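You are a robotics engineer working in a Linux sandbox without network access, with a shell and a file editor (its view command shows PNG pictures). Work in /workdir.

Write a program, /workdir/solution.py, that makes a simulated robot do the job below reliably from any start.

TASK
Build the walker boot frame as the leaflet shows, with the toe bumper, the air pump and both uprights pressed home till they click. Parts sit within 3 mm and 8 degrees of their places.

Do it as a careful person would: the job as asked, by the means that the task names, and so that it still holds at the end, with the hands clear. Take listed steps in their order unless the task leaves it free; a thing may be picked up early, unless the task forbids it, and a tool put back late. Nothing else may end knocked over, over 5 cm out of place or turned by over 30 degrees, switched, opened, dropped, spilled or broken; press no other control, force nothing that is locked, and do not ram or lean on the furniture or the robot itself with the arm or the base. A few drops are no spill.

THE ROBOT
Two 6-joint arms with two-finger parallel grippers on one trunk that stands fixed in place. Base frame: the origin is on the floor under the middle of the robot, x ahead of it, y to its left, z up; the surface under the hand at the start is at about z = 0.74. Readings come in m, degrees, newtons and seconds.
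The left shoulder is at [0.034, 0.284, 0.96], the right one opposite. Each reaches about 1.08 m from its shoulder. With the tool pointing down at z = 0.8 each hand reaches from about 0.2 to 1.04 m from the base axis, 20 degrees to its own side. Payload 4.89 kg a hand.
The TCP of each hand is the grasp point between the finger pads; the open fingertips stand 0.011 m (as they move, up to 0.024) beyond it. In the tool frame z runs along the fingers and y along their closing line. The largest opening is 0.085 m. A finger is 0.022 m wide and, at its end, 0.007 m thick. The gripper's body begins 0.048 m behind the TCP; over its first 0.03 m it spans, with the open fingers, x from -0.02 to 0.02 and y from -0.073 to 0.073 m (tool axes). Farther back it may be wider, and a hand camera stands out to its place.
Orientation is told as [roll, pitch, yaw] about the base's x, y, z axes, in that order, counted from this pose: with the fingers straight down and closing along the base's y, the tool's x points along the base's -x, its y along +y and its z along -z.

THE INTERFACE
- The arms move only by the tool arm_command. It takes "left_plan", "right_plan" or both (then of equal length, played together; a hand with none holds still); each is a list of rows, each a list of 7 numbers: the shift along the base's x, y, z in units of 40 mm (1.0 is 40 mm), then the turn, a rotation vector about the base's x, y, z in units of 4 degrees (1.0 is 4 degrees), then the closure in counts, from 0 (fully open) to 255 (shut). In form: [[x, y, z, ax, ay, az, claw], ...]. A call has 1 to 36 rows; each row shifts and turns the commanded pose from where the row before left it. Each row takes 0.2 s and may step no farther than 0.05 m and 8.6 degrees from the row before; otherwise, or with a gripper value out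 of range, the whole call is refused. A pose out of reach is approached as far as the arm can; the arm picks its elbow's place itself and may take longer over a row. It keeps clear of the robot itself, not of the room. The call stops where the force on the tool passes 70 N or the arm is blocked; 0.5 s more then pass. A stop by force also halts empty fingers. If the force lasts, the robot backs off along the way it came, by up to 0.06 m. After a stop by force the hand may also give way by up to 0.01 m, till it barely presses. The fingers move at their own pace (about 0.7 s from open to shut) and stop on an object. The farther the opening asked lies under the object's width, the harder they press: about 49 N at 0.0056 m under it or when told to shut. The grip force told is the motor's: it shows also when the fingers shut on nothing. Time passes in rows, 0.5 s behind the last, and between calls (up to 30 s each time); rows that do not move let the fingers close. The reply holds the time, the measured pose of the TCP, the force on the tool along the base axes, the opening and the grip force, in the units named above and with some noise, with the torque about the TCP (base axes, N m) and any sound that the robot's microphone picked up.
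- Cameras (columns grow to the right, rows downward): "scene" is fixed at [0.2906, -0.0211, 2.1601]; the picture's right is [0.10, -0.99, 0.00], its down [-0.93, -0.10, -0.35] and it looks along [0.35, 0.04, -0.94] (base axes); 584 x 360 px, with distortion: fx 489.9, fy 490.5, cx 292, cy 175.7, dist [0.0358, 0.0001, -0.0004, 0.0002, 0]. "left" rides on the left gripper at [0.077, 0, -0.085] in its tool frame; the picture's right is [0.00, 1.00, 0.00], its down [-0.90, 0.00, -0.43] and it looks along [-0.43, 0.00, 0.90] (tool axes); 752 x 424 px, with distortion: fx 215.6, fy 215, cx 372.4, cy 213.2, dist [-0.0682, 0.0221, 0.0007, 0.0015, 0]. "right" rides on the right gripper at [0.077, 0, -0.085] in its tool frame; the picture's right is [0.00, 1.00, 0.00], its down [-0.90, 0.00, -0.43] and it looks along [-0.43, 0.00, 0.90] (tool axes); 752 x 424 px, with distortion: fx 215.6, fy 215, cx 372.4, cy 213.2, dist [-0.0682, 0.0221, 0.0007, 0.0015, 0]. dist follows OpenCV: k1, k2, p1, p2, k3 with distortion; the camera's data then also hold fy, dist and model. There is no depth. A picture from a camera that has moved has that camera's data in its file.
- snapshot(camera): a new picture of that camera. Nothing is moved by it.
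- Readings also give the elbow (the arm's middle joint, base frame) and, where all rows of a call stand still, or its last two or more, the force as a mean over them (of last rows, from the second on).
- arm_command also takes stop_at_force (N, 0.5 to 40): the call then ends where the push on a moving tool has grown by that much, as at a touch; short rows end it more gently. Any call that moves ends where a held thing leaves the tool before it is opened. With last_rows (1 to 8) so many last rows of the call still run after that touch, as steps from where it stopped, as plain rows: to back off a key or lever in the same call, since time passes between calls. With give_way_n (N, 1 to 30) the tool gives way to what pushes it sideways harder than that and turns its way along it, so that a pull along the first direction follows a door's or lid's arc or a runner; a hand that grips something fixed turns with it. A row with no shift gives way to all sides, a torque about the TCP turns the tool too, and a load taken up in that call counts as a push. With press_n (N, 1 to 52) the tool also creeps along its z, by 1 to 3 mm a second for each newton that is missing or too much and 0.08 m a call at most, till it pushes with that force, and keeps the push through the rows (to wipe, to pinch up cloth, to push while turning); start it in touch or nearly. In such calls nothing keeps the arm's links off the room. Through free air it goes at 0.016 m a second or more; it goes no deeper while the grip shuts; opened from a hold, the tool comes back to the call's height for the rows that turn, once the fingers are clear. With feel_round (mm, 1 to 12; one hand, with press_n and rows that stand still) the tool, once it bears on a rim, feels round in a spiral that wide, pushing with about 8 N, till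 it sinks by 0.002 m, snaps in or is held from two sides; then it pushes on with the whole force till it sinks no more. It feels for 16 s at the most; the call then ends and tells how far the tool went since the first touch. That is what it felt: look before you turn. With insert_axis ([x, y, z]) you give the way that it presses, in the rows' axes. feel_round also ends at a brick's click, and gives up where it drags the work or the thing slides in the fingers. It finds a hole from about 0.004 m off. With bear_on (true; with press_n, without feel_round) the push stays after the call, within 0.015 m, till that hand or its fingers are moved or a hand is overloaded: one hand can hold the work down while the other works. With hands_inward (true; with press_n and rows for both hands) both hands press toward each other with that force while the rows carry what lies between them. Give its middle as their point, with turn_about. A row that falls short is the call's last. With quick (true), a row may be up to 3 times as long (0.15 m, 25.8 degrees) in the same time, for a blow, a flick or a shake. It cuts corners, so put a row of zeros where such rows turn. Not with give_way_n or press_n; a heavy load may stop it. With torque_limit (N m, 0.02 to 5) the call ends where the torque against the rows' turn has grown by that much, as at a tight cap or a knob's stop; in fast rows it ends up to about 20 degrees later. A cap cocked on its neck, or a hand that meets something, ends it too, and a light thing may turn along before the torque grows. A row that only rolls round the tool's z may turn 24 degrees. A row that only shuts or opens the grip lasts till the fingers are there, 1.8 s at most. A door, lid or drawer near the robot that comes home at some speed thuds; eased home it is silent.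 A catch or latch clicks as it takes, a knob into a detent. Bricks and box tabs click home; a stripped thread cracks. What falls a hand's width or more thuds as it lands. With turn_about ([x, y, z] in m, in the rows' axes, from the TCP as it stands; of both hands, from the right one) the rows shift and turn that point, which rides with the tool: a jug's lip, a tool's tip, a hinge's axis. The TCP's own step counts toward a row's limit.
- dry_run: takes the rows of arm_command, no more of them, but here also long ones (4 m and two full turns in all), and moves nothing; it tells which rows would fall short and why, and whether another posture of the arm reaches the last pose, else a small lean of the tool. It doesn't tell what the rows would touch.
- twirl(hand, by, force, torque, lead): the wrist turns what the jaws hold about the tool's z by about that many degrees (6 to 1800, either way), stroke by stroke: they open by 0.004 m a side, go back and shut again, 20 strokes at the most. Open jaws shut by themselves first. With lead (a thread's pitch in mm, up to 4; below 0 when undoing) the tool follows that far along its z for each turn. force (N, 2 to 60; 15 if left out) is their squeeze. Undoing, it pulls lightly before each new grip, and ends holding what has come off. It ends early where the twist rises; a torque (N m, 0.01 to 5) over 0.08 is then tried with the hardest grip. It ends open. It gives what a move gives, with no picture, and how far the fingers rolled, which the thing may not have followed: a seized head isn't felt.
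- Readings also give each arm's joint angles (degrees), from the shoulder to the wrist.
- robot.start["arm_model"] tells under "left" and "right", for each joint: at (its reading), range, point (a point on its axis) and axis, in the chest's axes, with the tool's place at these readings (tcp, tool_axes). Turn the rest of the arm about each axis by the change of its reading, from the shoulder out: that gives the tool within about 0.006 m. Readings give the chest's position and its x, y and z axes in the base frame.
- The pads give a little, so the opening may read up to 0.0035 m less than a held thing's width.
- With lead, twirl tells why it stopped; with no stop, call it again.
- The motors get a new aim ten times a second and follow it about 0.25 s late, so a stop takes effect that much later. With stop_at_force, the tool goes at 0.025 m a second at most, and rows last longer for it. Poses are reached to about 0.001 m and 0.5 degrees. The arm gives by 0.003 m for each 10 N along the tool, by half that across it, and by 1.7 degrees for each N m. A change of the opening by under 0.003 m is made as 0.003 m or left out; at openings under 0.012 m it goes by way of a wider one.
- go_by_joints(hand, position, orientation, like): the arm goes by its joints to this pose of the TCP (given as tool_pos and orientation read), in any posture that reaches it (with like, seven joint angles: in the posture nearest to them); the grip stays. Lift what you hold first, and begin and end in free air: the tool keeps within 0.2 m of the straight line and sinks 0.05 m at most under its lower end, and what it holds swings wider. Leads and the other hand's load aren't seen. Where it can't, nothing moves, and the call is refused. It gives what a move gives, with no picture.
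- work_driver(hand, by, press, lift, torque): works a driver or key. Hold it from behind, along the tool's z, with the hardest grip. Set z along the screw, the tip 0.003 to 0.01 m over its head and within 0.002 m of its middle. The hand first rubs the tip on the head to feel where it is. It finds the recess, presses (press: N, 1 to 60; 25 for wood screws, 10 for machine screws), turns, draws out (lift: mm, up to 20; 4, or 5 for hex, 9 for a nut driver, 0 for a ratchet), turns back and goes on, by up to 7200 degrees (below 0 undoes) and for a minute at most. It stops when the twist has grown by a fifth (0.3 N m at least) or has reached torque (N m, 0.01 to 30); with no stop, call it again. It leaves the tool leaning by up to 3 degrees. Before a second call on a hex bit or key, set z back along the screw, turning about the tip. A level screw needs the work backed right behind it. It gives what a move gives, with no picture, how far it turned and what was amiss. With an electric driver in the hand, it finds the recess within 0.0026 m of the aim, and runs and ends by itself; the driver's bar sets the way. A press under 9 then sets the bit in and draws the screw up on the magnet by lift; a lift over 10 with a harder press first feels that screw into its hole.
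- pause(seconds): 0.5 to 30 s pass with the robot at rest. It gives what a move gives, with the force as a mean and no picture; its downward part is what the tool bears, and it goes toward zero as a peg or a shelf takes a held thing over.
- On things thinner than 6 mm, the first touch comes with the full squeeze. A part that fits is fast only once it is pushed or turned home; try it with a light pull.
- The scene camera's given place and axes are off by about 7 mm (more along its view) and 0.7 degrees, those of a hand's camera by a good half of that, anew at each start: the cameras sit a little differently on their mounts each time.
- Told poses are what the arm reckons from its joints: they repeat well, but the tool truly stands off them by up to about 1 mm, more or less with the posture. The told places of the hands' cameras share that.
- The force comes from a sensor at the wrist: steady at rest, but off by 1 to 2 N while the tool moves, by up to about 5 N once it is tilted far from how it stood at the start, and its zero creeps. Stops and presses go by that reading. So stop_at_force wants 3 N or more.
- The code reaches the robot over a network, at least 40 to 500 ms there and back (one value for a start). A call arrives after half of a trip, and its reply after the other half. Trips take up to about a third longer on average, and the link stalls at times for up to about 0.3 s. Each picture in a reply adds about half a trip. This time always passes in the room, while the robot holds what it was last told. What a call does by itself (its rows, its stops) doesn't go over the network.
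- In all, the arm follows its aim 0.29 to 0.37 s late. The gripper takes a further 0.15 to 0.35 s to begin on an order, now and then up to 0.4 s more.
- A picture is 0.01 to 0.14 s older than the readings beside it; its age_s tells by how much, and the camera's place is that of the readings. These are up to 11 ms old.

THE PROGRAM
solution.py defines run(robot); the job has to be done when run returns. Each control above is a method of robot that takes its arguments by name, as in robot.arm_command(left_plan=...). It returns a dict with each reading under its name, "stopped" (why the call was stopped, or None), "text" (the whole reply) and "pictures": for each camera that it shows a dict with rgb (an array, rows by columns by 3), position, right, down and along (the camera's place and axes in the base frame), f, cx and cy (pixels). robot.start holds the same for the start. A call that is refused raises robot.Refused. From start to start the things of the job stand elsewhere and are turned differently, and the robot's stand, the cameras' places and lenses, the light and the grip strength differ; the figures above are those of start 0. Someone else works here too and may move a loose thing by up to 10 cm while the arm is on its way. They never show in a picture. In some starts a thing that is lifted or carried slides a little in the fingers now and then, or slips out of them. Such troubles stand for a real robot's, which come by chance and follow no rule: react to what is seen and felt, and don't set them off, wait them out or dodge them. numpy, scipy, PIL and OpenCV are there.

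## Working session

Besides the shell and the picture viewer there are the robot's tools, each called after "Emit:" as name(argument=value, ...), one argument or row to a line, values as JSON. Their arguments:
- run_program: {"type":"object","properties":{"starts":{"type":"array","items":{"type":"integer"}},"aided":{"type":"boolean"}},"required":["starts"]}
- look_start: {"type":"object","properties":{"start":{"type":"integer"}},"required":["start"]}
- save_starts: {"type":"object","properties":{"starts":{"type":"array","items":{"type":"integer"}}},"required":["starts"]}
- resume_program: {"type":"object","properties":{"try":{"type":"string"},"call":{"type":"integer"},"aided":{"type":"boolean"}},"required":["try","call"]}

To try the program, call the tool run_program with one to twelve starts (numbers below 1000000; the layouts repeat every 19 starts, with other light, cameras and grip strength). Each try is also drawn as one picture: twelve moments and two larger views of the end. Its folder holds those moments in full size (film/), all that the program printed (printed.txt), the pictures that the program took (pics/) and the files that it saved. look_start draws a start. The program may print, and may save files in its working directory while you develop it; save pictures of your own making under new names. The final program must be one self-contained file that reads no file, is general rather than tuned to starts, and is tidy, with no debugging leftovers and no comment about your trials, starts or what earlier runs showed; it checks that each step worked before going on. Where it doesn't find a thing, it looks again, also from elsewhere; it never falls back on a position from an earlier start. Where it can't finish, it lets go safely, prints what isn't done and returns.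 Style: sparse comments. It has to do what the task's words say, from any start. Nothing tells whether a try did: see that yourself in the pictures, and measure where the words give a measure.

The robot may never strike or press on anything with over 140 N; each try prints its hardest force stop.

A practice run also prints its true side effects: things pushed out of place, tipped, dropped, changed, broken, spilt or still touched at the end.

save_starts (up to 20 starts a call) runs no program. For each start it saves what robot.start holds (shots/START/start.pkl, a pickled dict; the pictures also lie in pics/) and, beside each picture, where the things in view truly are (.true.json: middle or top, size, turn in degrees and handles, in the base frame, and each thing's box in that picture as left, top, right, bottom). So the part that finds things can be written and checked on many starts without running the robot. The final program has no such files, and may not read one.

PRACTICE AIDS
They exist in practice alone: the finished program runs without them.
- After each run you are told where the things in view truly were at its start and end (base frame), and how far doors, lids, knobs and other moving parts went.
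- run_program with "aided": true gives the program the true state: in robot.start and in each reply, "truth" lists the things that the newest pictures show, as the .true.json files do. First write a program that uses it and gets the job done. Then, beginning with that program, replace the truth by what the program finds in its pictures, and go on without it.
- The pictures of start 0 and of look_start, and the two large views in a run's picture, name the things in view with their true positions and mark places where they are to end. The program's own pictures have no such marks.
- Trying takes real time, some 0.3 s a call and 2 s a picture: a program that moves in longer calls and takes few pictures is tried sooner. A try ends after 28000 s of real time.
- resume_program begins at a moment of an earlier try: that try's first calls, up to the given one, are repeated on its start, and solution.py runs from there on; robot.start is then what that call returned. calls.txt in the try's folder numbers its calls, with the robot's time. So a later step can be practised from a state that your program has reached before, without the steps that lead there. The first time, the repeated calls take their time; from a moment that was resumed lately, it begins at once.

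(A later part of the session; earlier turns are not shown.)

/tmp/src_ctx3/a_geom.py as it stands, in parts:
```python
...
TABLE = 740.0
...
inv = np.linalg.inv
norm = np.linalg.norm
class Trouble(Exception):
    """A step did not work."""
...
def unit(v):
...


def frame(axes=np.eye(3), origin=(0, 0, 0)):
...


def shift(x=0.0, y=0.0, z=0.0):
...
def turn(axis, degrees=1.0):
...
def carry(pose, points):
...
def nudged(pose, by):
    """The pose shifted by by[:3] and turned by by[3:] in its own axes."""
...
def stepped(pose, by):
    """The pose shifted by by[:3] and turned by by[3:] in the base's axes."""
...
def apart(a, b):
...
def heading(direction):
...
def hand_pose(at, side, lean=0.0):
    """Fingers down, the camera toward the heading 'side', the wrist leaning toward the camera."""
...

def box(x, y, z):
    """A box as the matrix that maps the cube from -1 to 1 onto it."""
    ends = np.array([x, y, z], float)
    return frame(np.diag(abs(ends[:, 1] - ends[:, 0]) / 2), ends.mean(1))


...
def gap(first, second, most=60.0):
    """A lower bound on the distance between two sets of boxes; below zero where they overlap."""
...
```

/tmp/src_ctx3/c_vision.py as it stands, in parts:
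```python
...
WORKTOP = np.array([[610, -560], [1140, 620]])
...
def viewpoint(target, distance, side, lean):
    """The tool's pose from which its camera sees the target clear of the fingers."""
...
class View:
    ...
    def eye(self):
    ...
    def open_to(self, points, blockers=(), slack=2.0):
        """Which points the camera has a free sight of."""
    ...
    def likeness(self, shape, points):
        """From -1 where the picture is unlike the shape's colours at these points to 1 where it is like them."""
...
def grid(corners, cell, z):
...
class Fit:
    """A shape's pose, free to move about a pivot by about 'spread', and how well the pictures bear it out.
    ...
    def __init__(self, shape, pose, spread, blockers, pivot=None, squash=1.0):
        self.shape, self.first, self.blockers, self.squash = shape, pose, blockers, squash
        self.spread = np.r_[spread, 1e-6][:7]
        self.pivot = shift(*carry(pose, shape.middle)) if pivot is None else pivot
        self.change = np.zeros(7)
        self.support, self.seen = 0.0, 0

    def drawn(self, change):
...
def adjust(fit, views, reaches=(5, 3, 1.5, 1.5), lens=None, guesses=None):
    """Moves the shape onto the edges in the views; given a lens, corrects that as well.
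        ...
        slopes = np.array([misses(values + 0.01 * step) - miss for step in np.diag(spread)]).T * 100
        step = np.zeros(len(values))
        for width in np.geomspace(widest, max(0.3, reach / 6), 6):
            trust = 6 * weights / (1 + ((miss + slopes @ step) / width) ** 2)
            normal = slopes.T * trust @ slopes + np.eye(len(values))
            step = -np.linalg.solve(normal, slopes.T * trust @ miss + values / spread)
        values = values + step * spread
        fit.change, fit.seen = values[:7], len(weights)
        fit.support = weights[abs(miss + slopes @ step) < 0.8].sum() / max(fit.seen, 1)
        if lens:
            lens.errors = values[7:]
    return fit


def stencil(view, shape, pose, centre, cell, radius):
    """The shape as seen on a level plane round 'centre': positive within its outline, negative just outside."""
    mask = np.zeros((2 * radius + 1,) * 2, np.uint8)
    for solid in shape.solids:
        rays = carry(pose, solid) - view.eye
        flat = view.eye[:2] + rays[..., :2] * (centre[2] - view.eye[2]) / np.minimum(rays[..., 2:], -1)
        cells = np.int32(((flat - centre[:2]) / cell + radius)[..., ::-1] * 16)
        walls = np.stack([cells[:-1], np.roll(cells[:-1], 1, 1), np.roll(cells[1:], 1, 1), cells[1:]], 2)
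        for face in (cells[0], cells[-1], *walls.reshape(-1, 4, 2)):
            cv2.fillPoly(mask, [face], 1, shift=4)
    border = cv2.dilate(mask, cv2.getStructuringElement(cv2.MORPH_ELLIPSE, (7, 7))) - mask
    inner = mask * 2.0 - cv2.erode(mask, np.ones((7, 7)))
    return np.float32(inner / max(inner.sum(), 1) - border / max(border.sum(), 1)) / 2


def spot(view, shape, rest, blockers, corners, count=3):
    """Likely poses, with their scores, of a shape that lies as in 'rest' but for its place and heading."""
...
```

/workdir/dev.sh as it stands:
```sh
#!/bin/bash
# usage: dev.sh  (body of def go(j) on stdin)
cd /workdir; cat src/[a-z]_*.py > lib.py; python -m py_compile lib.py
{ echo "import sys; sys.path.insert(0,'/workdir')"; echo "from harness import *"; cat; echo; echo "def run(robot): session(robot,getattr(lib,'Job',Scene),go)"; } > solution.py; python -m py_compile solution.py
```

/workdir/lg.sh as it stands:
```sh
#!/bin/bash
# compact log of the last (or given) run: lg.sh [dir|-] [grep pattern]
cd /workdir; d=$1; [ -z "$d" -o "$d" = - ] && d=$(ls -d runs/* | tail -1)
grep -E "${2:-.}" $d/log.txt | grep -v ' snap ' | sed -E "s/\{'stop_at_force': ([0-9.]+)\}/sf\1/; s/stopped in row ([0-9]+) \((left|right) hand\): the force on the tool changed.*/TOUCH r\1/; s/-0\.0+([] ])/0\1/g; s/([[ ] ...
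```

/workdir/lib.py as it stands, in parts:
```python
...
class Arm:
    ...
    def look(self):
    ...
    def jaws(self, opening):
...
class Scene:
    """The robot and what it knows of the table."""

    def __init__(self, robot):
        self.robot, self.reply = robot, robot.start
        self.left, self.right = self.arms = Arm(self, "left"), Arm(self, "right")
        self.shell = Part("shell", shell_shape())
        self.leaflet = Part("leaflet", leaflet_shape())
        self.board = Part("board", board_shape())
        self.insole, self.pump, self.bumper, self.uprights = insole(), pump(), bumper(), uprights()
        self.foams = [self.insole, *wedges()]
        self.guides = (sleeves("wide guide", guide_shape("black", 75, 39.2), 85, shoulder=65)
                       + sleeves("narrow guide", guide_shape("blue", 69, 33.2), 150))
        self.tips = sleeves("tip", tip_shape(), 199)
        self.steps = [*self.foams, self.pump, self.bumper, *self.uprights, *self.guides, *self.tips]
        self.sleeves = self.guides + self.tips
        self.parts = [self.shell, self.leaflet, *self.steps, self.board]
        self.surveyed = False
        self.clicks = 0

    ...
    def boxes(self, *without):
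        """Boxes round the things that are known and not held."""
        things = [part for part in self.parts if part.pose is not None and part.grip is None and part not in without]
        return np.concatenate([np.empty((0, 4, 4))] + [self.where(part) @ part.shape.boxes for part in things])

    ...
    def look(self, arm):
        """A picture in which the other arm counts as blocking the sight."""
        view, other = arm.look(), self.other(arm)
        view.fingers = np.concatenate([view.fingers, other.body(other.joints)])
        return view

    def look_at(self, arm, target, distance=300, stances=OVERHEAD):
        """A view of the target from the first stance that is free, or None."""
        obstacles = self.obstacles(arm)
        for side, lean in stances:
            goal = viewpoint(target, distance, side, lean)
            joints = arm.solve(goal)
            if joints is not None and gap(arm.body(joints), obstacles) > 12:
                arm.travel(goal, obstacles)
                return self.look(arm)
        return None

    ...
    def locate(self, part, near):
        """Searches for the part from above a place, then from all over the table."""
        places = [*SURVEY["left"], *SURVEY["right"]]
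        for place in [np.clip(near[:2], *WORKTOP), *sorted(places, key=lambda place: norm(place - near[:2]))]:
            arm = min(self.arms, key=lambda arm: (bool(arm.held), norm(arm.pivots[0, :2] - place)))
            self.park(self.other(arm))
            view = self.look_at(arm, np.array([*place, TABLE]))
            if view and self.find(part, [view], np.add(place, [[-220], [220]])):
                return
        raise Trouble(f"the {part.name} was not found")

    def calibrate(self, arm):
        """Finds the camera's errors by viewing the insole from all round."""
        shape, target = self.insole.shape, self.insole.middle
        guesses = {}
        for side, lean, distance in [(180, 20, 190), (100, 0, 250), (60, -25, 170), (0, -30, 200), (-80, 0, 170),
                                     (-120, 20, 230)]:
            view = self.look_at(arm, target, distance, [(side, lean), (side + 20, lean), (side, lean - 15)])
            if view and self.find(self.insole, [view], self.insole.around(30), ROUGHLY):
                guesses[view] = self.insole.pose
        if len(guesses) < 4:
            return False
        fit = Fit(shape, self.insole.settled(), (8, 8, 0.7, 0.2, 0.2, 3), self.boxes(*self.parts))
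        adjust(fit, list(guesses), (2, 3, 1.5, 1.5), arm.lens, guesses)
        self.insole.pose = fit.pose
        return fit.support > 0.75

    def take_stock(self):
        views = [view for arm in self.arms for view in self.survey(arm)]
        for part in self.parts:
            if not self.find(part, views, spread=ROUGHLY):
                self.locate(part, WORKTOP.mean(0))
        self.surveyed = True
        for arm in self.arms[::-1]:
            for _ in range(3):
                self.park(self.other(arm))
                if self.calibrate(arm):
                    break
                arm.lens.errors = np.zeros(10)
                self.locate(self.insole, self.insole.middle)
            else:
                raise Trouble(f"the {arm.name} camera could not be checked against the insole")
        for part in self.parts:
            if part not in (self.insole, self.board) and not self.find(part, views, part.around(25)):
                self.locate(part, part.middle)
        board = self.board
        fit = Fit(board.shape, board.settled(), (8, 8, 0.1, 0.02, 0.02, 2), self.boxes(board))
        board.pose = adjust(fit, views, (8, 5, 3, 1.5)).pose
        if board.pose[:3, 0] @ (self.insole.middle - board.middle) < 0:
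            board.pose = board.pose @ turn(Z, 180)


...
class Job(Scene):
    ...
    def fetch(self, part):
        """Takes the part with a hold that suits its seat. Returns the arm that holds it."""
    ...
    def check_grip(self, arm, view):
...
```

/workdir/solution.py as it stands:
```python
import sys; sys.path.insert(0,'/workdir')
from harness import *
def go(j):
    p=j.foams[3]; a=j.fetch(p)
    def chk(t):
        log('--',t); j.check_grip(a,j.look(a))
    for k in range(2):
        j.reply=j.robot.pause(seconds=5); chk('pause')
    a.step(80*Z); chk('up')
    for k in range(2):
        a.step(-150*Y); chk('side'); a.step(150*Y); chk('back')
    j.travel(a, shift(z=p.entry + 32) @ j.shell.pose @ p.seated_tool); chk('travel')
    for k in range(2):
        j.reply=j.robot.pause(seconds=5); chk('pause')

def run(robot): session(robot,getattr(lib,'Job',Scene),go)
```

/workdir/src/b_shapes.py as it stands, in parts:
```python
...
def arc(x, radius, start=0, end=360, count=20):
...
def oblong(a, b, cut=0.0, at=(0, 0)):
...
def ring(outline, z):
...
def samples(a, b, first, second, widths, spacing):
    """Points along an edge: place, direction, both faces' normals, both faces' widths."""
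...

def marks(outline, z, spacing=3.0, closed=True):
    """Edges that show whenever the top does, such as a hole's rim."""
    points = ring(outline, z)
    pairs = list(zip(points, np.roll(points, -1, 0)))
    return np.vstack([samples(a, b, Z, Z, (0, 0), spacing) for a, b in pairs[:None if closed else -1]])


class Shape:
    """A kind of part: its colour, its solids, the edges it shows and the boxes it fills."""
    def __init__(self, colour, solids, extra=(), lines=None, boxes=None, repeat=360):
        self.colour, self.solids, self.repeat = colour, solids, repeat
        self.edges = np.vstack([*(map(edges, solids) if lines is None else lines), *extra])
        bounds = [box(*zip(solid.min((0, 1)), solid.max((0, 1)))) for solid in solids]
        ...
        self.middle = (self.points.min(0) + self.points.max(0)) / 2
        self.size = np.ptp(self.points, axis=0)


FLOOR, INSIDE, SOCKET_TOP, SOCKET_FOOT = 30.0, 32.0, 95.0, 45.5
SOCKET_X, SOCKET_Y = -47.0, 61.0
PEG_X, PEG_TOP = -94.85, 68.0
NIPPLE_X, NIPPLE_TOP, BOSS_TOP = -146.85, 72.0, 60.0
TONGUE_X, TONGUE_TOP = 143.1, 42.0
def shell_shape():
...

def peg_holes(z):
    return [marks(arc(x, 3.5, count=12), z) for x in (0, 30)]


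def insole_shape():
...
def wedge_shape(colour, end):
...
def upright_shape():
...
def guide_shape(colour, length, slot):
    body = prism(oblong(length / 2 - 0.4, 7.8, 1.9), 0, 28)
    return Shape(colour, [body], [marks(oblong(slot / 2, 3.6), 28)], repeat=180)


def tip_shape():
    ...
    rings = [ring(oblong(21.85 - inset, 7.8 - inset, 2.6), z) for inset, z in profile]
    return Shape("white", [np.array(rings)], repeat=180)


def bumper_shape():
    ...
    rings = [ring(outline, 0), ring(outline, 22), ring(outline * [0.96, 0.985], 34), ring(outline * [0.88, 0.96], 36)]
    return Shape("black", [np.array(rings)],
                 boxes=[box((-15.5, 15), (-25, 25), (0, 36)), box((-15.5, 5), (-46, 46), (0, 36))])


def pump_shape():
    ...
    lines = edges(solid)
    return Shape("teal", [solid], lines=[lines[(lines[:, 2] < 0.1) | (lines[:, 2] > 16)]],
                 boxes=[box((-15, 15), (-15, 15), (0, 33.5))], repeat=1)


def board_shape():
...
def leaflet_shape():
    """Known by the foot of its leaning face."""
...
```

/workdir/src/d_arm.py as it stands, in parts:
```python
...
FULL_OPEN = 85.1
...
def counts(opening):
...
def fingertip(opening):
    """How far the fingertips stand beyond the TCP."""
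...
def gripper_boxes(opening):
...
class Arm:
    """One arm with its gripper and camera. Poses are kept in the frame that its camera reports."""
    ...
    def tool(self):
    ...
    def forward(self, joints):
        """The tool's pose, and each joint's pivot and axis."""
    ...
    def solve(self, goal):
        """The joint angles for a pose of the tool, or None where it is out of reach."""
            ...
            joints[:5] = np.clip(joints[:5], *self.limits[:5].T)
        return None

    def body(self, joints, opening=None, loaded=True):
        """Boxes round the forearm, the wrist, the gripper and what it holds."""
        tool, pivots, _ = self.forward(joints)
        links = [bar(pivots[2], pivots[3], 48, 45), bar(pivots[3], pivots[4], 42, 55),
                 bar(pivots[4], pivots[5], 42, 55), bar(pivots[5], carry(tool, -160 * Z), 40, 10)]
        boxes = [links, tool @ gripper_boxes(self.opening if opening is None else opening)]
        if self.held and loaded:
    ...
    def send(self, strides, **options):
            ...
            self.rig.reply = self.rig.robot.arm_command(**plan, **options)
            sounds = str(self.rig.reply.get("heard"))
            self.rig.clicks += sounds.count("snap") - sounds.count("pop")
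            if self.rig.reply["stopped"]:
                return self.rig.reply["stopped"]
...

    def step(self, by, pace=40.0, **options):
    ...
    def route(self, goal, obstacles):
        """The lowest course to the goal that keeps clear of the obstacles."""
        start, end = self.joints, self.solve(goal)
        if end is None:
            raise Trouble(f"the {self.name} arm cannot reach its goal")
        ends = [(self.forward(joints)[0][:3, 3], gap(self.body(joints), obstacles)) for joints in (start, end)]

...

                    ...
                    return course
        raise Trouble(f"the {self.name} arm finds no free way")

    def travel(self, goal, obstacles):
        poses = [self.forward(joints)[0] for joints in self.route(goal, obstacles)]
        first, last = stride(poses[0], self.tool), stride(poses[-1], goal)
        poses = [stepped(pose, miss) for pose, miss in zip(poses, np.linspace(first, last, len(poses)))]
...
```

Emit:
resume_program(
  try="runs/029_start1013",
  call=116,
  aided=true,
)

```text
start 1013: the program ran to its end; ended at 279 s after 12 calls; force stops 0; side effects: none; picture: runs/030_start1013/film.png
truly, at the start (base frame, m): boot shell middle [0.912, 0.071, 0.787], turned -83.0 degrees; foam insole middle [0.712, -0.11, 0.762], turned -93.0 degrees; green heel wedge middle [0.786, 0.425, 0.744], turned -94.0 degrees; yellow heel wedge middle [0.889, 0.452, 0.744], turned -98.0 degrees; red heel wedge middle [0.695, 0.355, 0.744], turned -77.0 degrees; wide strap guide middle [0.703, -0.353, 0.754], turned -109.0 degrees; narrow strap guide middle [0.807, -0.309, 0.754], turned -91.0 degrees; upright tip middle [0.854, -0.238, 0.752], turned -76.0 degrees; wide strap guide middle [0.763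, -0.358, 0.754], turned -78.0 degrees; narrow strap guide middle [0.851, -0.315, 0.754], turned -111.0 degrees; upright tip middle [0.905, -0.295, 0.752], turned -107.0 degrees; toe bumper middle [0.903, -0.15, 0.758], turned -114.0 degrees; air pump middle [1.009, 0.292, 0.757], turned -108.0 degrees; boot upright middle [0.69, 0.172, 0.761], turned -3.0 degrees; boot upright middle [0.766, 0.167, 0.761], turned -3.0 degrees; boot parts board middle [0.72, 0.022, 0.749], turned -93.0 degrees
truly, at the end (base frame, m): boot shell middle [0.895, 0.081, 0.787], turned -78.0 degrees; foam insole middle [0.896, 0.074, 0.776], turned -78.0 degrees; green heel wedge middle [0.886, 0.124, 0.784], turned -78.0 degrees; yellow heel wedge middle [0.883, 0.137, 0.793], turned -78.0 degrees; red heel wedge middle [0.694, 0.355, 0.744], turned -78.0 degrees; wide strap guide middle [0.703, -0.353, 0.754], turned -109.0 degrees; narrow strap guide middle [0.807, -0.309, 0.754], turned -91.0 degrees; upright tip middle [0.854, -0.238, 0.752], turned -76.0 degrees; wide strap guide middle [0.763, -0.358, 0.754], turned -78.0 degrees; narrow strap guide middle [0.851, -0.315, 0.754], turned -111.0 degrees; upright tip middle [0.905, -0.295, 0.752], turned -107.0 degrees; toe bumper middle [0.903, -0.15, 0.758], turned -114.0 degrees; air pump middle [1.009, 0.292, 0.757], turned -108.0 degrees; boot upright middle [0.69, 0.172, 0.761], turned -3.0 degrees; boot upright middle [0.766, 0.167, 0.761], turned -3.0 degrees; boot parts board middle [0.72, 0.022, 0.749], turned -93.0 degrees
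   raise Trouble(f"the {part.name} is no longer in the fingers")
lib.Trouble: the red wedge is no longer in the fingers
```

```bash
cd /workdir; W=150 ./lg.sh - . | sed -n '7,14p'
```

```text
#122 t263.3 L n3 [0 0.0 0] c90 -> [695.5 352.2 760.9] F[-0.2 0.2 0.7] w55.6 g3.1 
#123 t264.7 L n1 [0 0.0 25.0] c90 -> [694.7 352.5 786.3] F[0.1 0.1 0.1] w55.6 g3.5 
 truth held red heel wedge in tool [2.4 1.3 18.4] mine [2.3 0 17.4] yaw-78.0 tilt0
 fit[grip] red wedge v[124] sup0.86 n127 tinge1.00 d[0.34 0.12 0.33 -0.19 0.60 0.10 0] [689.2 378.4 763.8][0.2 0.6 -77.6]
#125 t271.3 L n1 [0 0.0 0] c0 {'seconds': 5} -> [695.0 352.2 785.6] F[-0.1 0.5 -0.2] w56.0 g3.9 
#125 t271.3 R n1 [0 0.0 0] c0 {'seconds': 5} -> [559.3 -480.5 1000.1] F[0.1 -0.6 0.3] w85.2 g0.0 
-- pause
 truth held red heel wedge in tool [3.2 0.5 22.1] mine [2.7 0.1 17.7] yaw-78.0 tilt0
```

```bash
cd /workdir && ./dev.sh <<'E'
def go(j):
    p=j.foams[3]
    for h in p.holds: h.shut=51.5
    a=j.fetch(p)
    def chk(t):
        log('--',t); j.check_grip(a,j.look(a))
    for k in range(4):
        j.reply=j.robot.pause(seconds=6); chk('pause')
    a.jaws(55); chk('relax')
    for k in range(4):
        j.reply=j.robot.pause(seconds=2); chk('pause')
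E
```

```text
(no output)
```

Emit:
resume_program(
  try="runs/029_start1013",
  call=116,
  aided=true,
)

```text
start 1013: the program ran to its end; ended at 298 s after 18 calls; force stops 0; side effects: none; picture: runs/031_start1013/film.png
truly, at the start (base frame, m): boot shell middle [0.912, 0.071, 0.787], turned -83.0 degrees; foam insole middle [0.712, -0.11, 0.762], turned -93.0 degrees; green heel wedge middle [0.786, 0.425, 0.744], turned -94.0 degrees; yellow heel wedge middle [0.889, 0.452, 0.744], turned -98.0 degrees; red heel wedge middle [0.695, 0.355, 0.744], turned -77.0 degrees; wide strap guide middle [0.703, -0.353, 0.754], turned -109.0 degrees; narrow strap guide middle [0.807, -0.309, 0.754], turned -91.0 degrees; upright tip middle [0.854, -0.238, 0.752], turned -76.0 degrees; wide strap guide middle [0.763, -0.358, 0.754], turned -78.0 degrees; narrow strap guide middle [0.851, -0.315, 0.754], turned -111.0 degrees; upright tip middle [0.905, -0.295, 0.752], turned -107.0 degrees; toe bumper middle [0.903, -0.15, 0.758], turned -114.0 degrees; air pump middle [1.009, 0.292, 0.757], turned -108.0 degrees; boot upright middle [0.69, 0.172, 0.761], turned -3.0 degrees; boot upright middle [0.766, 0.167, 0.761], turned -3.0 degrees; boot parts board middle [0.72, 0.022, 0.749], turned -93.0 degrees
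truly, at the end (base frame, m): boot shell middle [0.895, 0.081, 0.787], turned -78.0 degrees; foam insole middle [0.896, 0.074, 0.776], turned -78.0 degrees; green heel wedge middle [0.886, 0.124, 0.784], turned -78.0 degrees; yellow heel wedge middle [0.883, 0.137, 0.793], turned -78.0 degrees; red heel wedge middle [0.695, 0.355, 0.744], turned -78.0 degrees; wide strap guide middle [0.703, -0.353, 0.754], turned -109.0 degrees; narrow strap guide middle [0.807, -0.309, 0.754], turned -91.0 degrees; upright tip middle [0.854, -0.238, 0.752], turned -76.0 degrees; wide strap guide middle [0.763, -0.358, 0.754], turned -78.0 degrees; narrow strap guide middle [0.851, -0.315, 0.754], turned -111.0 degrees; upright tip middle [0.905, -0.295, 0.752], turned -107.0 degrees; toe bumper middle [0.903, -0.15, 0.758], turned -114.0 degrees; air pump middle [1.009, 0.292, 0.757], turned -108.0 degrees; boot upright middle [0.69, 0.172, 0.761], turned -3.0 degrees; boot upright middle [0.766, 0.167, 0.761], turned -3.0 degrees; boot parts board middle [0.72, 0.022, 0.749], turned -93.0 degrees
   raise Trouble(f"the {part.name} is no longer in the fingers")
lib.Trouble: the red wedge is no longer in the fingers
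```

```bash
cd /workdir && W=150 ./lg.sh - '^#[0-9]+ t[0-9.]+ L|fit\[grip|truth held' | tail -n +4 | sed -E 's/.* (t[0-9.]+) L.* (w[0-9.]+ g[0-9.]+).*/\1 \2/; s/.*in tool (\[[^]]*\]).*/\1/; s/.*(sup[0-9.]+).* (d\[[^]]*\]).*/\1 \2/' | paste - - - 
```

```text
t263.2 w53.2 g4.6	t264.5 w53.2 g3.8	[2.6 1.0 16.5]
sup0.84 d[0.13 0.14 -0.37 -0.08 0.62 0.10 0]	t272.1 w53.2 g4.5	[2.7 -0.2 16.4]
sup0.83 d[0.04 0.01 -0.07 0.01 0.01 0.01 0]	t279.7 w53.2 g3.8	[2.7 0 16.6]
sup0.84 d[0.01 0.01 0 0.01 -0.01 0.01 0]	t287.3 w53.2 g3.8	[2.7 0 16.6]
sup0.85 d[0.02 0 -0.08 0.02 0.09 -0.02 0]	t294.8 w53.2 g4.2	[2.7 0 16.6]
sup0.84 d[-0.03 -0.01 0.07 -0.07 -0.07 0.02 0]	t297.2 w56.0 g0.1	[2.5 1.0 41.6]
sup0.18 d[0.82 0.91 0.50 0.02 -0.42 0.71 -0.02]		
```

```bash
cd /workdir && cp -r src src_v1
python - <<'E'
def sub(fn,a,b,c=1):
    s=open(fn).read(); assert s.count(a)>=1,(fn,a); open(fn,'w').write(s.replace(a,b) if c==0 else s.replace(a,b,c))
A='src/a_geom.py';B='src/b_shapes.py';C='src/c_vision.py';D='src/d_arm.py'
sub(A,'''def box(x, y, z):''','''def approach(tool):
    """The steepest way up from the tool's pose that keeps a part midway between the fingers."""
    return unit(Z - tool[2, 1] * tool[:3, 1])


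def box(x, y, z):''')
sub(B,'''def marks(outline, z, spacing=3.0, closed=True):
    """Edges that show whenever the top does, such as a hole's rim."""
    points = ring(outline, z)
    pairs = list(zip(points, np.roll(points, -1, 0)))
    return np.vstack([samples(a, b, Z, Z, (0, 0), spacing) for a, b in pairs[:None if closed else -1]])
''','''def marks(outline, z, spacing=3.0, closed=True):
    """Edges that show whenever their face does, such as a hole's rim. At z = 0 that face is the underside."""
    points, face = ring(outline, z), Z if z else -Z
    pairs = list(zip(points, np.roll(points, -1, 0)))
    return np.vstack([samples(a, b, face, face, (0, 0), spacing) for a, b in pairs[:None if closed else -1]])
''')
sub(B,'''        self.size = np.ptp(self.points, axis=0)
''','''        self.size = np.ptp(self.points, axis=0)

    def turned(self, axis, degrees):
        return shift(*self.middle) @ turn(axis, degrees) @ shift(*-self.middle)
''')
sub(B,'''def peg_holes(z):
    return [marks(arc(x, 3.5, count=12), z) for x in (0, 30)]''','''def peg_holes(top):
    return [marks(arc(x, 3.5, count=12), z) for x in (0, 30) for z in (0, top)]''')
sub(B,'''[marks(oblong(slot / 2, 3.6), 28)]''','''[marks(oblong(slot / 2, 3.6), z) for z in (0, 28)]''')
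sub(B,'''Shape("white", [np.array(rings)], repeat=180)''','''Shape("white", [np.array(rings)], [marks(oblong(16.5, 3.5), 0)], repeat=180)''')
sub(B,'''Shape("black", [np.array(rings)],
''','''Shape("black", [np.array(rings)], [marks(oblong(3, 14.5, 0, (-3.5, 0)), 0)],
''')
sub(B,'''    return Shape("teal", [solid], lines=[lines[(lines[:, 2] < 0.1) | (lines[:, 2] > 16)]],
''','''    return Shape("teal", [solid], [marks(arc(0, 4.3, count=12), 0)], [lines[(lines[:, 2] < 0.1) | (lines[:, 2] > 16)]],
''')
sub(C,'''        self.support, self.seen = 0.0, 0
''','''        self.support = self.latest = 0.0
        self.seen = 0
''')
sub(C,'''        fit.support = weights[abs(miss + slopes @ step) < 0.8].sum() / max(fit.seen, 1)
''','''        borne, count = weights * (abs(miss + slopes @ step) < 0.8), len(traces[-1][-1])
        fit.support, fit.latest = borne.sum() / max(fit.seen, 1), borne[fit.seen - count:].sum() / max(count, 1)
''')
sub(C,'''def stencil(view''','''SLIDING = (3, 0.1, 3, 0.1, 5, 0.1, 0.01)
SLIDES = [(x, 0, z, 0, pitch, 0) for x, z, pitch in np.vstack([np.zeros(3), np.diag([4, 4, 7]), -np.diag([4, 4, 7])])]


def follow(fit, view):
    """Fits a held part. A slide between the pads is taken only where it suits the picture clearly better."""
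    best, pivot = adjust(fit, [view]), fit.pivot
    for _ in range(5):
        starts = [nudged(pivot, slide) @ inv(pivot) @ best.pose for slide in SLIDES]
        better = max((adjust(Fit(fit.shape, start, SLIDING, fit.blockers, pivot, fit.squash), [view], (5, 3, 1.5))
                      for start in starts), key=lambda entry: entry.support)
        if better.support < best.support + 0.03:
            break
        best = better
    return best if best.support > max(0.55, fit.support + 0.1) else fit


def stencil(view''')
s=open(C).read().rstrip('\n')+'''


class Shadow:
    """A view cast onto the table round a place: above zero where it shows the shape's colour, zero where unsure."""

    def __init__(self, view, shape, known, place, half, cell):
        self.eye, self.shape, self.corner, self.cell = view.eye, shape, place[:2] - half, cell
        self.points = grid([self.corner, place[:2] + half], cell, TABLE)
        rough = self.points[::2, ::2]
        free = view.open_to(rough.reshape(-1, 3), known).reshape(rough.shape[:2])
        free &= ((rough[..., :2] > WORKTOP[0] - 15) & (rough[..., :2] < WORKTOP[1] + 90)).all(2)
        self.map = view.likeness(shape, self.points)
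        self.map *= cv2.resize(np.float32(free), self.map.shape[::-1])
        width = np.sort(shape.size)[1] / cell
        near, wide = (cv2.GaussianBlur(np.maximum(self.map, 0), (0, 0), share * width) for share in (0.25, 1.0))
        self.blots = near - wide

    def cells(self, points):
        rays = points - self.eye
        flat = self.eye[:2] + rays[:, :2] * (TABLE - self.eye[2]) / np.minimum(rays[:, 2:], -1)
        return np.float32((flat - self.corner) / self.cell)[:, ::-1]

    def peaks(self, count):
        """The places on the table behind the likeliest patches of colour."""
        blots = self.blots.copy()
        for _ in range(count):
            row, column = map(int, np.unravel_index(blots.argmax(), blots.shape))
            if blots[row, column] > 0.2:
                yield self.points[row, column]
            cv2.circle(blots, (column, row), int(0.7 * self.shape.size.max() / self.cell), 0, -1)

    def overlap(self, pose):
        mask = np.zeros(self.map.shape, np.uint8)
        outline = cv2.convexHull(self.cells(carry(pose, self.shape.points)))
        cv2.fillConvexPoly(mask, np.int32(np.clip(outline, -2000, 2000) * 16), 1, shift=4)
        return cv2.mean(self.map, mask)[0] * cv2.countNonZero(mask)


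def outlined(shape, shadows, eye, place):
    """Poses, on the line from the eye to the place, whose outlines best cover the colour in all the shadows."""
    def cover(pose):
        return sum(shadow.overlap(pose) for shadow in shadows)

    def climb(pose):
        best = cover(pose)
        for size in (8, 8, 8, 4, 4, 4, 2, 2, 1, 1):
            for by in size * np.vstack([np.eye(6), -np.eye(6)]) * [1, 1, 1, 2, 2, 2]:
                moved = stepped(pose @ shift(*shape.middle), by) @ shift(*-shape.middle)
                if cover(moved) > best:
                    pose, best = moved, cover(moved)
        return best, pose

    line = place + np.arange(2, 250, 3)[:, None] * (eye - place) / (eye[2] - place[2])
    agreement = sum(cv2.remap(shadow.blots, shadow.cells(line)[None], None, cv2.INTER_LINEAR) for shadow in shadows)
    centre = shift(*line[agreement.argmax()])
    starts = []
    for side in (np.eye(4), turn(X, 90), turn(Y, 90)):
        poses = [centre @ turn(Z, yaw) @ side @ shift(*-shape.middle) for yaw in range(0, 360, 12)]
        starts += [max(poses[first:first + 15], key=cover) for first in (0, 15)]
    return [pose for _, pose in sorted(map(climb, starts), key=lambda entry: -entry[0])[:4]]


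'''
open(C,'w').write(s)
sub(D,'''            sounds = str(self.rig.reply.get("heard"))
            self.rig.clicks += sounds.count("snap") - sounds.count("pop")
''','''            sounds = str(self.rig.reply.get("heard"))
            self.rig.clicks += -1 if "pop" in sounds else "snap" in sounds
''')
E
cat > src/e_parts.py <<'E'
# ---------------------------------------------------------------- how each part is handled

class Hold:
    """A way to grip a part: the tool's pose in the part's frame, from that of the fingertips, and the openings."""

    def __init__(self, tips, width, spare=6.0, squeeze=8.0):
        self.tool = tips @ shift(z=-fingertip(width))
        self.width, self.open, self.shut = width, min(width + 2 * spare, FULL_OPEN), width - squeeze


def tips_over(x, y, z, side, lean):
    """The pose of the fingertips that has their lower corner at the height z."""
    return hand_pose((x, y, z + 11 * abs(np.sin(np.radians(lean)))), side, lean)


def pinches(shape, lines, squeeze=8.0, clear=2.3):
    """Grips from all round each line (point, direction, width) that stay clear of what the part may lie on."""
    holds = []
    for (spare, short), (at, axis, width) in itertools.product(((6, 0), (3.5, 0), (3.5, 5)), lines):
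        for angle, across in itertools.product(range(0, 360, 15), (axis, -axis)):
            along = carry(turn(axis, angle), np.roll(axis, 1))
            room = shape.size / 2 + np.sign(along) * (shape.middle - at) - clear - 11 * np.sqrt(abs(1 - along ** 2))
            depth = min(14, *(room / np.maximum(abs(along), 0.6))[abs(along) > 0.6]) - short
            hold = Hold(frame(np.c_[np.cross(across, along), across, along], at + depth * along), width, spare, squeeze)
            thick = abs(along) @ shape.size > 15 and shape.size.min() > 15
            if (thick or not short) and gap(hold.tool @ gripper_boxes(hold.open + 6), shape.boxes) > 0:
                holds.append(hold)
    return holds


class Part:
    """A thing on the table. It has a pose where it lies, a grip while it is held, and a seat on the shell.

    holds      grips from which it can be fitted, the best first
    spares     further grips, good for moving it elsewhere or turning it over
    alike      turns that leave it looking the same
    sides      turns that bring it onto another side on which it can rest
    entry      the height over its seat at which it meets the shell
    play       how far it may be off, along and across the shell, and still go in
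    shoulder   the height over its seat of a step that it has to pass
    clicks     whether it is pressed home
    steady_at  where on the shell the other hand holds that down meanwhile, and from which side
    soft       the width under which it squashes in a grip"""

    def __init__(self, name, shape, seat=None, level=0.0, holds=(), spares=(), alike=(), sides=(), entry=0.0,
                 play=(0.5, 0.5), shoulder=None, clicks=False, steady_at=None, soft=0.0):
        self.name, self.shape, self.seat, self.holds, self.spares = name, shape, seat, holds, spares
        self.alike, self.sides = [np.eye(4), *alike], [np.eye(4), *sides]
        self.entry, self.play, self.shoulder = entry, play, shoulder
        self.clicks, self.steady_at, self.soft = clicks, steady_at, soft
        self.rest = shift(z=TABLE + level)
        self.pose = self.grip = self.hold = None
        self.slant = np.eye(4)
        self.placed = False

    @property
    def seated_tool(self):
        """The pose in the shell's frame at which the tool has brought the held part to its seat."""
        return self.seat @ self.slant @ inv(self.grip)

    @property
    def middle(self):
        return carry(self.pose, self.shape.middle)

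    def around(self, distance):
        return self.middle[:2] + [[-distance], [distance]]

    def settled(self):
        """Its pose, freed of any rise or tilt against the way it rests."""
        spin = self.pose[:3, :3] @ self.rest[:3, :3].T
        lying = turn(Z, heading([spin[0, 0] + spin[1, 1], spin[1, 0] - spin[0, 1]])) @ self.rest
        return shift(*(self.middle - carry(lying, self.shape.middle))[:2]) @ lying


def foam(name, shape, bottom, xs, width, level=0.0):
    """Foam is held lightly, as its holes narrow in a grip."""
    holds = [Hold(tips_over(xs[0], 0, 2.2, 180, lean), width, 5, 5.5) for lean in (0, 7, 14)]
    spares = pinches(shape, [(np.array([x, 0, 4.5]), Y, width) for x in xs], 7)
    return Part(name, shape, shift(PEG_X, 0, bottom), level, holds, spares, entry=PEG_TOP - bottom, play=(0.8, 0.8),
                soft=58.3)


def insole():
    return foam("insole", insole_shape(), INSIDE, [94], 58.5, level=18)


def wedges():
    kinds = [("green", 119.1, [88, 50]), ("yellow", 92.2, [50, 30]), ("red", 66.1, [26])]
    return [foam(f"{colour} wedge", wedge_shape(colour, end), INSIDE + 8 + 9 * k, xs, 58)
            for k, (colour, end, xs) in enumerate(kinds)]


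def pump():
    shape = pump_shape()
    holds = [Hold(hand_pose((0, 0, 21), side, lean) @ shift(z=12), 36, 9)
             for lean in (15, 25, 35, 45) for side in (180, 210)]
    return Part("pump", shape, shift(NIPPLE_X, 0, BOSS_TOP), holds=holds, spares=pinches(shape, [(21 * Z, Y, 36)], 8, 4),
                alike=[turn(Z, angle) for angle in range(15, 360, 15)], sides=[turn(X, 81)],
                entry=NIPPLE_TOP - BOSS_TOP, play=(0.6, 0.6), clicks=True, steady_at=(42, 0, INSIDE + 8, 0), soft=37.3)


def bumper():
    shape = bumper_shape()
    holds = [Hold(tips_over(0, 0, 12, -90, lean), 30.4) for lean in (10, 20, 30, 40)]
    return Part("bumper", shape, shift(TONGUE_X + 3.5, 0, INSIDE), holds=holds,
                spares=pinches(shape, [(shape.middle, X, 30.4), (shape.middle, Z, 36)]), entry=TONGUE_TOP - INSIDE,
                clicks=True, steady_at=(SOCKET_X, -SOCKET_Y, SOCKET_TOP, 180))


def on_uprights(name, shape, seat, **details):
    return [Part(f"{side} {name}", shape, shift(SOCKET_X, y, SOCKET_FOOT) @ seat, **details)
            for side, y in (("far", SOCKET_Y), ("near", -SOCKET_Y))]


def uprights():
    shape = upright_shape()
    holds = [Hold(tips_over(x, 0, -11, 180, lean), 38) for lean in (-45, -37, -29) for x in (115, 130)]
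    spares = pinches(shape, [(x * X, Y, width) for x, width in ((108, 38), (132, 38), (68, 44))], clear=1.4)
    return on_uprights("upright", shape, frame(np.c_[Z, -X, -Y]), level=21, holds=holds, spares=spares,
                       alike=[turn(X, 180)], entry=SOCKET_TOP - SOCKET_FOOT, play=(2.5, 0.45), clicks=True)


def sleeves(name, shape, step, shoulder=None, through=True):
    """Guides and tips are taken from the heel's side, so that the upright passes between the fingers."""
    holds = [Hold(tips_over(x, 0, 2.5, 180, lean), 16) for lean in (40, 46, 34) for x in (-2, -9)]
    widths = shape.size + [0.6, 0.4, 0]
    spares = pinches(shape, [(shape.middle, np.eye(3)[k], widths[k]) for k in (1, 0, 2)], clear=3)
    alike = [shape.turned(axis, 180) for axis in (Z, X, Y)[:3 if through else 1]]
    return on_uprights(name, shape, shift(z=step), holds=holds, spares=spares, alike=alike, sides=[turn(X, 90)],
                       entry=215 - step, play=(2.5, 0.45), shoulder=shoulder)


E
python - <<'E'
s=open('/workdir/src/e_parts.py').read()
s=s.replace('''            thick = abs(along) @ shape.size > 15 and shape.size.min() > 15
            if (thick or not short) and gap(''','''            if short < shape.size.min() / 3 and gap(''')
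open('/workdir/src/e_parts.py','w').write(s)
E
cat > src/f_scene.py <<'E'
# ---------------------------------------------------------------- keeping track of the things

ROOM = [box((600, 1300), (-700, 700), (600, TABLE)), box((1115, 1300), (380, 700), (600, 870)),
        box((1240, 1300), (-700, 700), (600, 1300))]
UNSEEN = [box((600, 1300), (-700, 700), (600, 840)), box((1060, 1300), (-700, 700), (600, 1000))]
SURVEY = {"left": [(790, 410), (960, 300), (900, 70), (730, 150)], "right": [(770, -310), (940, -260), (760, -80)]}
FARTHER = [(1040, 140), (1020, -60), (680, 480), (680, -440), (1030, 480), (1000, -440)]
PARK = {"left": hand_pose((560, 480, 1000), 180), "right": hand_pose((560, -480, 1000), 180)}
OVERHEAD = [(180, lean) for lean in (0, 10, 20, 30, 40)]
AROUND = [[(180, 20), (180, 35), (180, 5)], [(100, 15), (125, 25), (100, 35), (140, 40)],
          [(-100, 15), (-125, 25), (-100, 35), (-140, 40)], [(0, 10), (180, -28), (180, -14), (180, 0)]]
ROUGHLY, LOOSELY, CLOSELY = (5, 5, 4, 0.5, 0.5, 5), (4, 4, 0.8, 0.2, 0.2, 4), (1.5, 1.5, 0.6, 0.15, 0.15, 1.5)


class Scene:
    """The robot and what it knows of the table."""

    def __init__(self, robot):
        self.robot, self.reply = robot, robot.start
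        self.left, self.right = self.arms = Arm(self, "left"), Arm(self, "right")
        self.shell = Part("shell", shell_shape())
        self.leaflet = Part("leaflet", leaflet_shape())
        self.board = Part("board", board_shape())
        self.insole, self.pump, self.bumper, self.uprights = insole(), pump(), bumper(), uprights()
        self.foams = [self.insole, *wedges()]
        self.sleeves = (sleeves("wide guide", guide_shape("black", 75, 39.2), 85, shoulder=65)
                        + sleeves("narrow guide", guide_shape("blue", 69, 33.2), 150)
                        + sleeves("tip", tip_shape(), 199, through=False))
        self.steps = [*self.foams, self.pump, self.bumper, *self.uprights, *self.sleeves]
        self.parts = [self.shell, self.leaflet, *self.steps, self.board]
        self.surveyed = False
        self.clicks = 0

    def other(self, arm):
        return self.right if arm is self.left else self.left

    def where(self, part):
        return self.shell.pose @ part.seat if part.placed else part.pose

    def loose(self):
        return [part for part in self.steps if part.pose is not None and part.grip is None and not part.placed]

    def boxes(self, *without):
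        """Boxes round the things that are known and not held."""
        things = [part for part in self.parts if part.pose is not None and part.grip is None and part not in without]
        return np.concatenate([np.empty((0, 4, 4))] + [self.where(part) @ part.shape.boxes for part in things])

    def obstacles(self, arm):
        other = self.other(arm)
        return np.concatenate([ROOM + UNSEEN * (not self.surveyed), self.boxes(), other.body(other.joints)])

    def travel(self, arm, goal):
        arm.travel(goal, self.obstacles(arm))

    def parked(self, arm):
        return apart(arm.tool, PARK[arm.name])[0] < 5

    def park(self, arm):
        if not self.parked(arm):
            self.travel(arm, PARK[arm.name])

    def look(self, arm):
        """A picture in which the other arm counts as blocking the sight."""
        view, other = arm.look(), self.other(arm)
        view.fingers = np.concatenate([view.fingers, other.body(other.joints)])
        return view

    def look_at(self, arm, target, distances=(300,), stances=OVERHEAD):
        """A view of the target from the first stance that is free, or None."""
        obstacles = self.obstacles(arm)
        for distance, (side, lean) in itertools.product(distances, stances):
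            goal = viewpoint(target, distance, side, lean)
            joints = arm.solve(goal)
            if joints is not None and gap(arm.body(joints), obstacles) > 12 and arm.route(goal, obstacles):
                arm.travel(goal, obstacles)
                return self.look(arm)
        return None

    def nearest_arm(self, place):
        """The arm nearest to the place, with its fingers open and the other one out of its way."""
        arm = min(self.arms, key=lambda arm: norm(arm.pivots[0, :2] - place[:2]))
        self.park(self.other(arm))
        arm.claw = counts(60)
        return arm

    def look_around(self, arm, target):
        views = [self.look_at(arm, target, (190, 250, 320), stances) for stances in AROUND]
        return [view for view in views if view]

    def overviews(self, near):
        """Views from above a place, then from all over the table."""
        near = np.clip(near[:2], *WORKTOP)
        for place in [near, *sorted([*SURVEY["left"], *SURVEY["right"], *FARTHER], key=lambda p: norm(p - near))]:
            place = np.array([*place, TABLE])
            arm = self.nearest_arm(place)
            view = self.look_at(arm, place, (300, 380, 440))
            if view:
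                yield arm, view, place

    def find(self, part, views, corners=WORKTOP, spread=LOOSELY):
        """Searches the views for the part, resting as it did, and notes its pose. Says whether it was there."""
        aboard = [step for step in self.steps if step.placed and part is self.shell]
        taken = self.boxes(*self.parts) if part is self.board else self.boxes(part, self.board, *aboard)
        best, least = None, 1.05 if part in (self.leaflet, self.board) else 1.2
        for view in views:
            for score, pose in spot(view, part.shape, part.rest, taken, corners)[:3]:
                if score + 1 > least:
                    fit = adjust(Fit(part.shape, pose, spread, taken), [view])
                    merit = (score + fit.support) * min(1, 0.7 + fit.seen / 100)
                    if merit > least and gap(fit.pose @ part.shape.boxes, taken) > -4:
                        best, least = fit.pose, merit
        if best is not None:
            part.pose = best
        return best is not None

    def locate(self, part, near):
        for _, view, place in self.overviews(near):
            if self.find(part, [view], place[:2] + [[-220], [220]]):
                return view
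        raise Trouble(f"the {part.name} was not found")

    def refresh(self, view):
        """Follows the loose parts in the view that have been moved."""
        for part in self.loose():
            blockers = self.boxes(part, self.board)
            if norm(part.middle - view.eye) < 450 and view.open_to(part.middle[None], blockers)[0]:
                fit = adjust(Fit(part.shape, part.pose, CLOSELY, blockers), [view])
                if fit.seen > 25 and fit.support < 0.4:
                    self.find(part, [view], part.around(130))

    def known(self):
        """Boxes round what could hide a lost part or be taken for it, less the flat things that it may lie on."""
        return np.concatenate([self.boxes(self.board, self.shell, *self.foams), ROOM[1:],
                               self.shell.pose @ self.shell.shape.boxes[1:]])

    def work_out(self, part, views, eye, place):
        """How a part lies that the eye saw in front of the place, as a fit."""
        shape, blockers = part.shape, self.boxes(self.board)
        half = 110 + 0.8 * shape.size.max()
        shadows = [Shadow(view, shape, self.known(), place, half, half / 130) for view in views]
        poses = [pose @ flip for pose in outlined(shape, shadows, eye, place)
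                 for flip in (np.eye(4), *(shape.turned(axis, 180) for axis in (X, Y, Z)))]
        fit = max((adjust(Fit(shape, pose, (3, 3, 3, 6, 6, 6), blockers), views) for pose in poses),
                  key=lambda fit: fit.seen * (fit.support - 0.4))
        pose = max((fit.pose @ alike for alike in part.alike), key=lambda pose: pose[2, 2])
        if pose[2, 2] > 0.98:
            pose = shift(*carry(pose, shape.middle)) @ turn(Z, heading(pose[:3, 0])) @ shift(*-shape.middle)
            level = adjust(Fit(shape, pose, (2, 2, 2, 0.05, 0.05, 2), blockers), views)
            if level.support > fit.support - 0.05:
                return level
        return fit

    def search(self, part, near):
        """Looks for a part that may have fallen and lie anyhow."""
        part.pose, tried = None, []
        for arm, view, middle in self.overviews(near):
            self.refresh(view)
            for place in Shadow(view, part.shape, self.known(), middle, 260, 2).peaks(3):
                if sum(norm(place - other) < 30 for other in tried) > 1:
                    continue
                tried.append(place)
                views = [view, *self.look_around(arm, place + 25 * unit(view.eye - place))]
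                fit = self.work_out(part, views, view.eye, place)
                tinge = np.mean([view.tinge(part.shape, fit.pose, fit.blockers) for view in views])
                if len(views) > 1 and fit.seen > 50 and fit.support > 0.5 and tinge > 0 \
                        and gap(fit.pose @ part.shape.boxes, self.boxes(self.board, self.shell, *self.uprights)) > -5:
                    part.pose = part.rest = fit.pose
                    return
        raise Trouble(f"the {part.name} was not found")

    def calibrate(self, arm):
        """Finds the camera's errors by viewing the insole from all round."""
        shape, target = self.insole.shape, self.insole.middle
        guesses = {}
        for side, lean, distance in [(180, 20, 190), (100, 0, 250), (60, -25, 170), (0, -30, 200), (-80, 0, 170),
                                     (-120, 20, 230)]:
            view = self.look_at(arm, target, [distance], [(side, lean), (side + 20, lean), (side, lean - 15)])
            if view and self.find(self.insole, [view], self.insole.around(30), ROUGHLY):
                guesses[view] = self.insole.pose
        if len(guesses) < 4:
            return False
        fit = Fit(shape, self.insole.settled(), (8, 8, 0.7, 0.2, 0.2, 3), self.boxes(*self.parts))
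        adjust(fit, list(guesses), (2, 3, 1.5, 1.5), arm.lens, guesses)
        self.insole.pose = fit.pose
        return fit.support > 0.75

    def take_stock(self):
        views = []
        for arm in self.arms:
            self.park(self.other(arm))
            views += filter(None, [self.look_at(arm, np.array([*place, TABLE])) for place in SURVEY[arm.name]])
        for part in self.parts:
            if not self.find(part, views, spread=ROUGHLY):
                views.append(self.locate(part, WORKTOP.mean(0)))
            part.pose = part.settled()
        self.surveyed = True
        for arm in self.arms[::-1]:
            for _ in range(3):
                self.park(self.other(arm))
                if self.calibrate(arm):
                    break
                arm.lens.errors = np.zeros(10)
                self.locate(self.insole, self.insole.middle)
            else:
                raise Trouble(f"the {arm.name} camera could not be checked against the insole")
        board = self.board
        for part in self.parts:
            if part not in (self.insole, board):
                self.find(part, views, part.around(25))
                part.pose = part.settled()
        fit = Fit(board.shape, board.pose, (8, 8, 0.1, 0.02, 0.02, 2), self.boxes(board))
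        board.pose = adjust(fit, views, (8, 5, 3, 1.5)).pose
        if board.pose[:3, 0] @ (self.insole.middle - board.middle) < 0:
            board.pose = board.pose @ turn(Z, 180)


E
python - <<'E'
def sub(fn,a,b,c=1):
    s=open(fn).read(); assert s.count(a)>=1,(fn,a); open(fn,'w').write(s.replace(a,b,c))
D='/workdir/src/d_arm.py'
sub(D,'''        """The lowest course to the goal that keeps clear of the obstacles."""''','''        """The lowest course to the goal that keeps clear of the obstacles, or None."""''')
sub(D,'''            raise Trouble(f"the {self.name} arm cannot reach its goal")''','''            return None''')
sub(D,'''        raise Trouble(f"the {self.name} arm finds no free way")

    def travel(self, goal, obstacles):
        poses = [self.forward(joints)[0] for joints in self.route(goal, obstacles)]
''','''        return None

    def travel(self, goal, obstacles):
        course = self.route(goal, obstacles)
        if course is None:
            raise Trouble(f"the {self.name} arm finds no free way")
        poses = [self.forward(joints)[0] for joints in course]
''')
E
```

```text
(no output)
```

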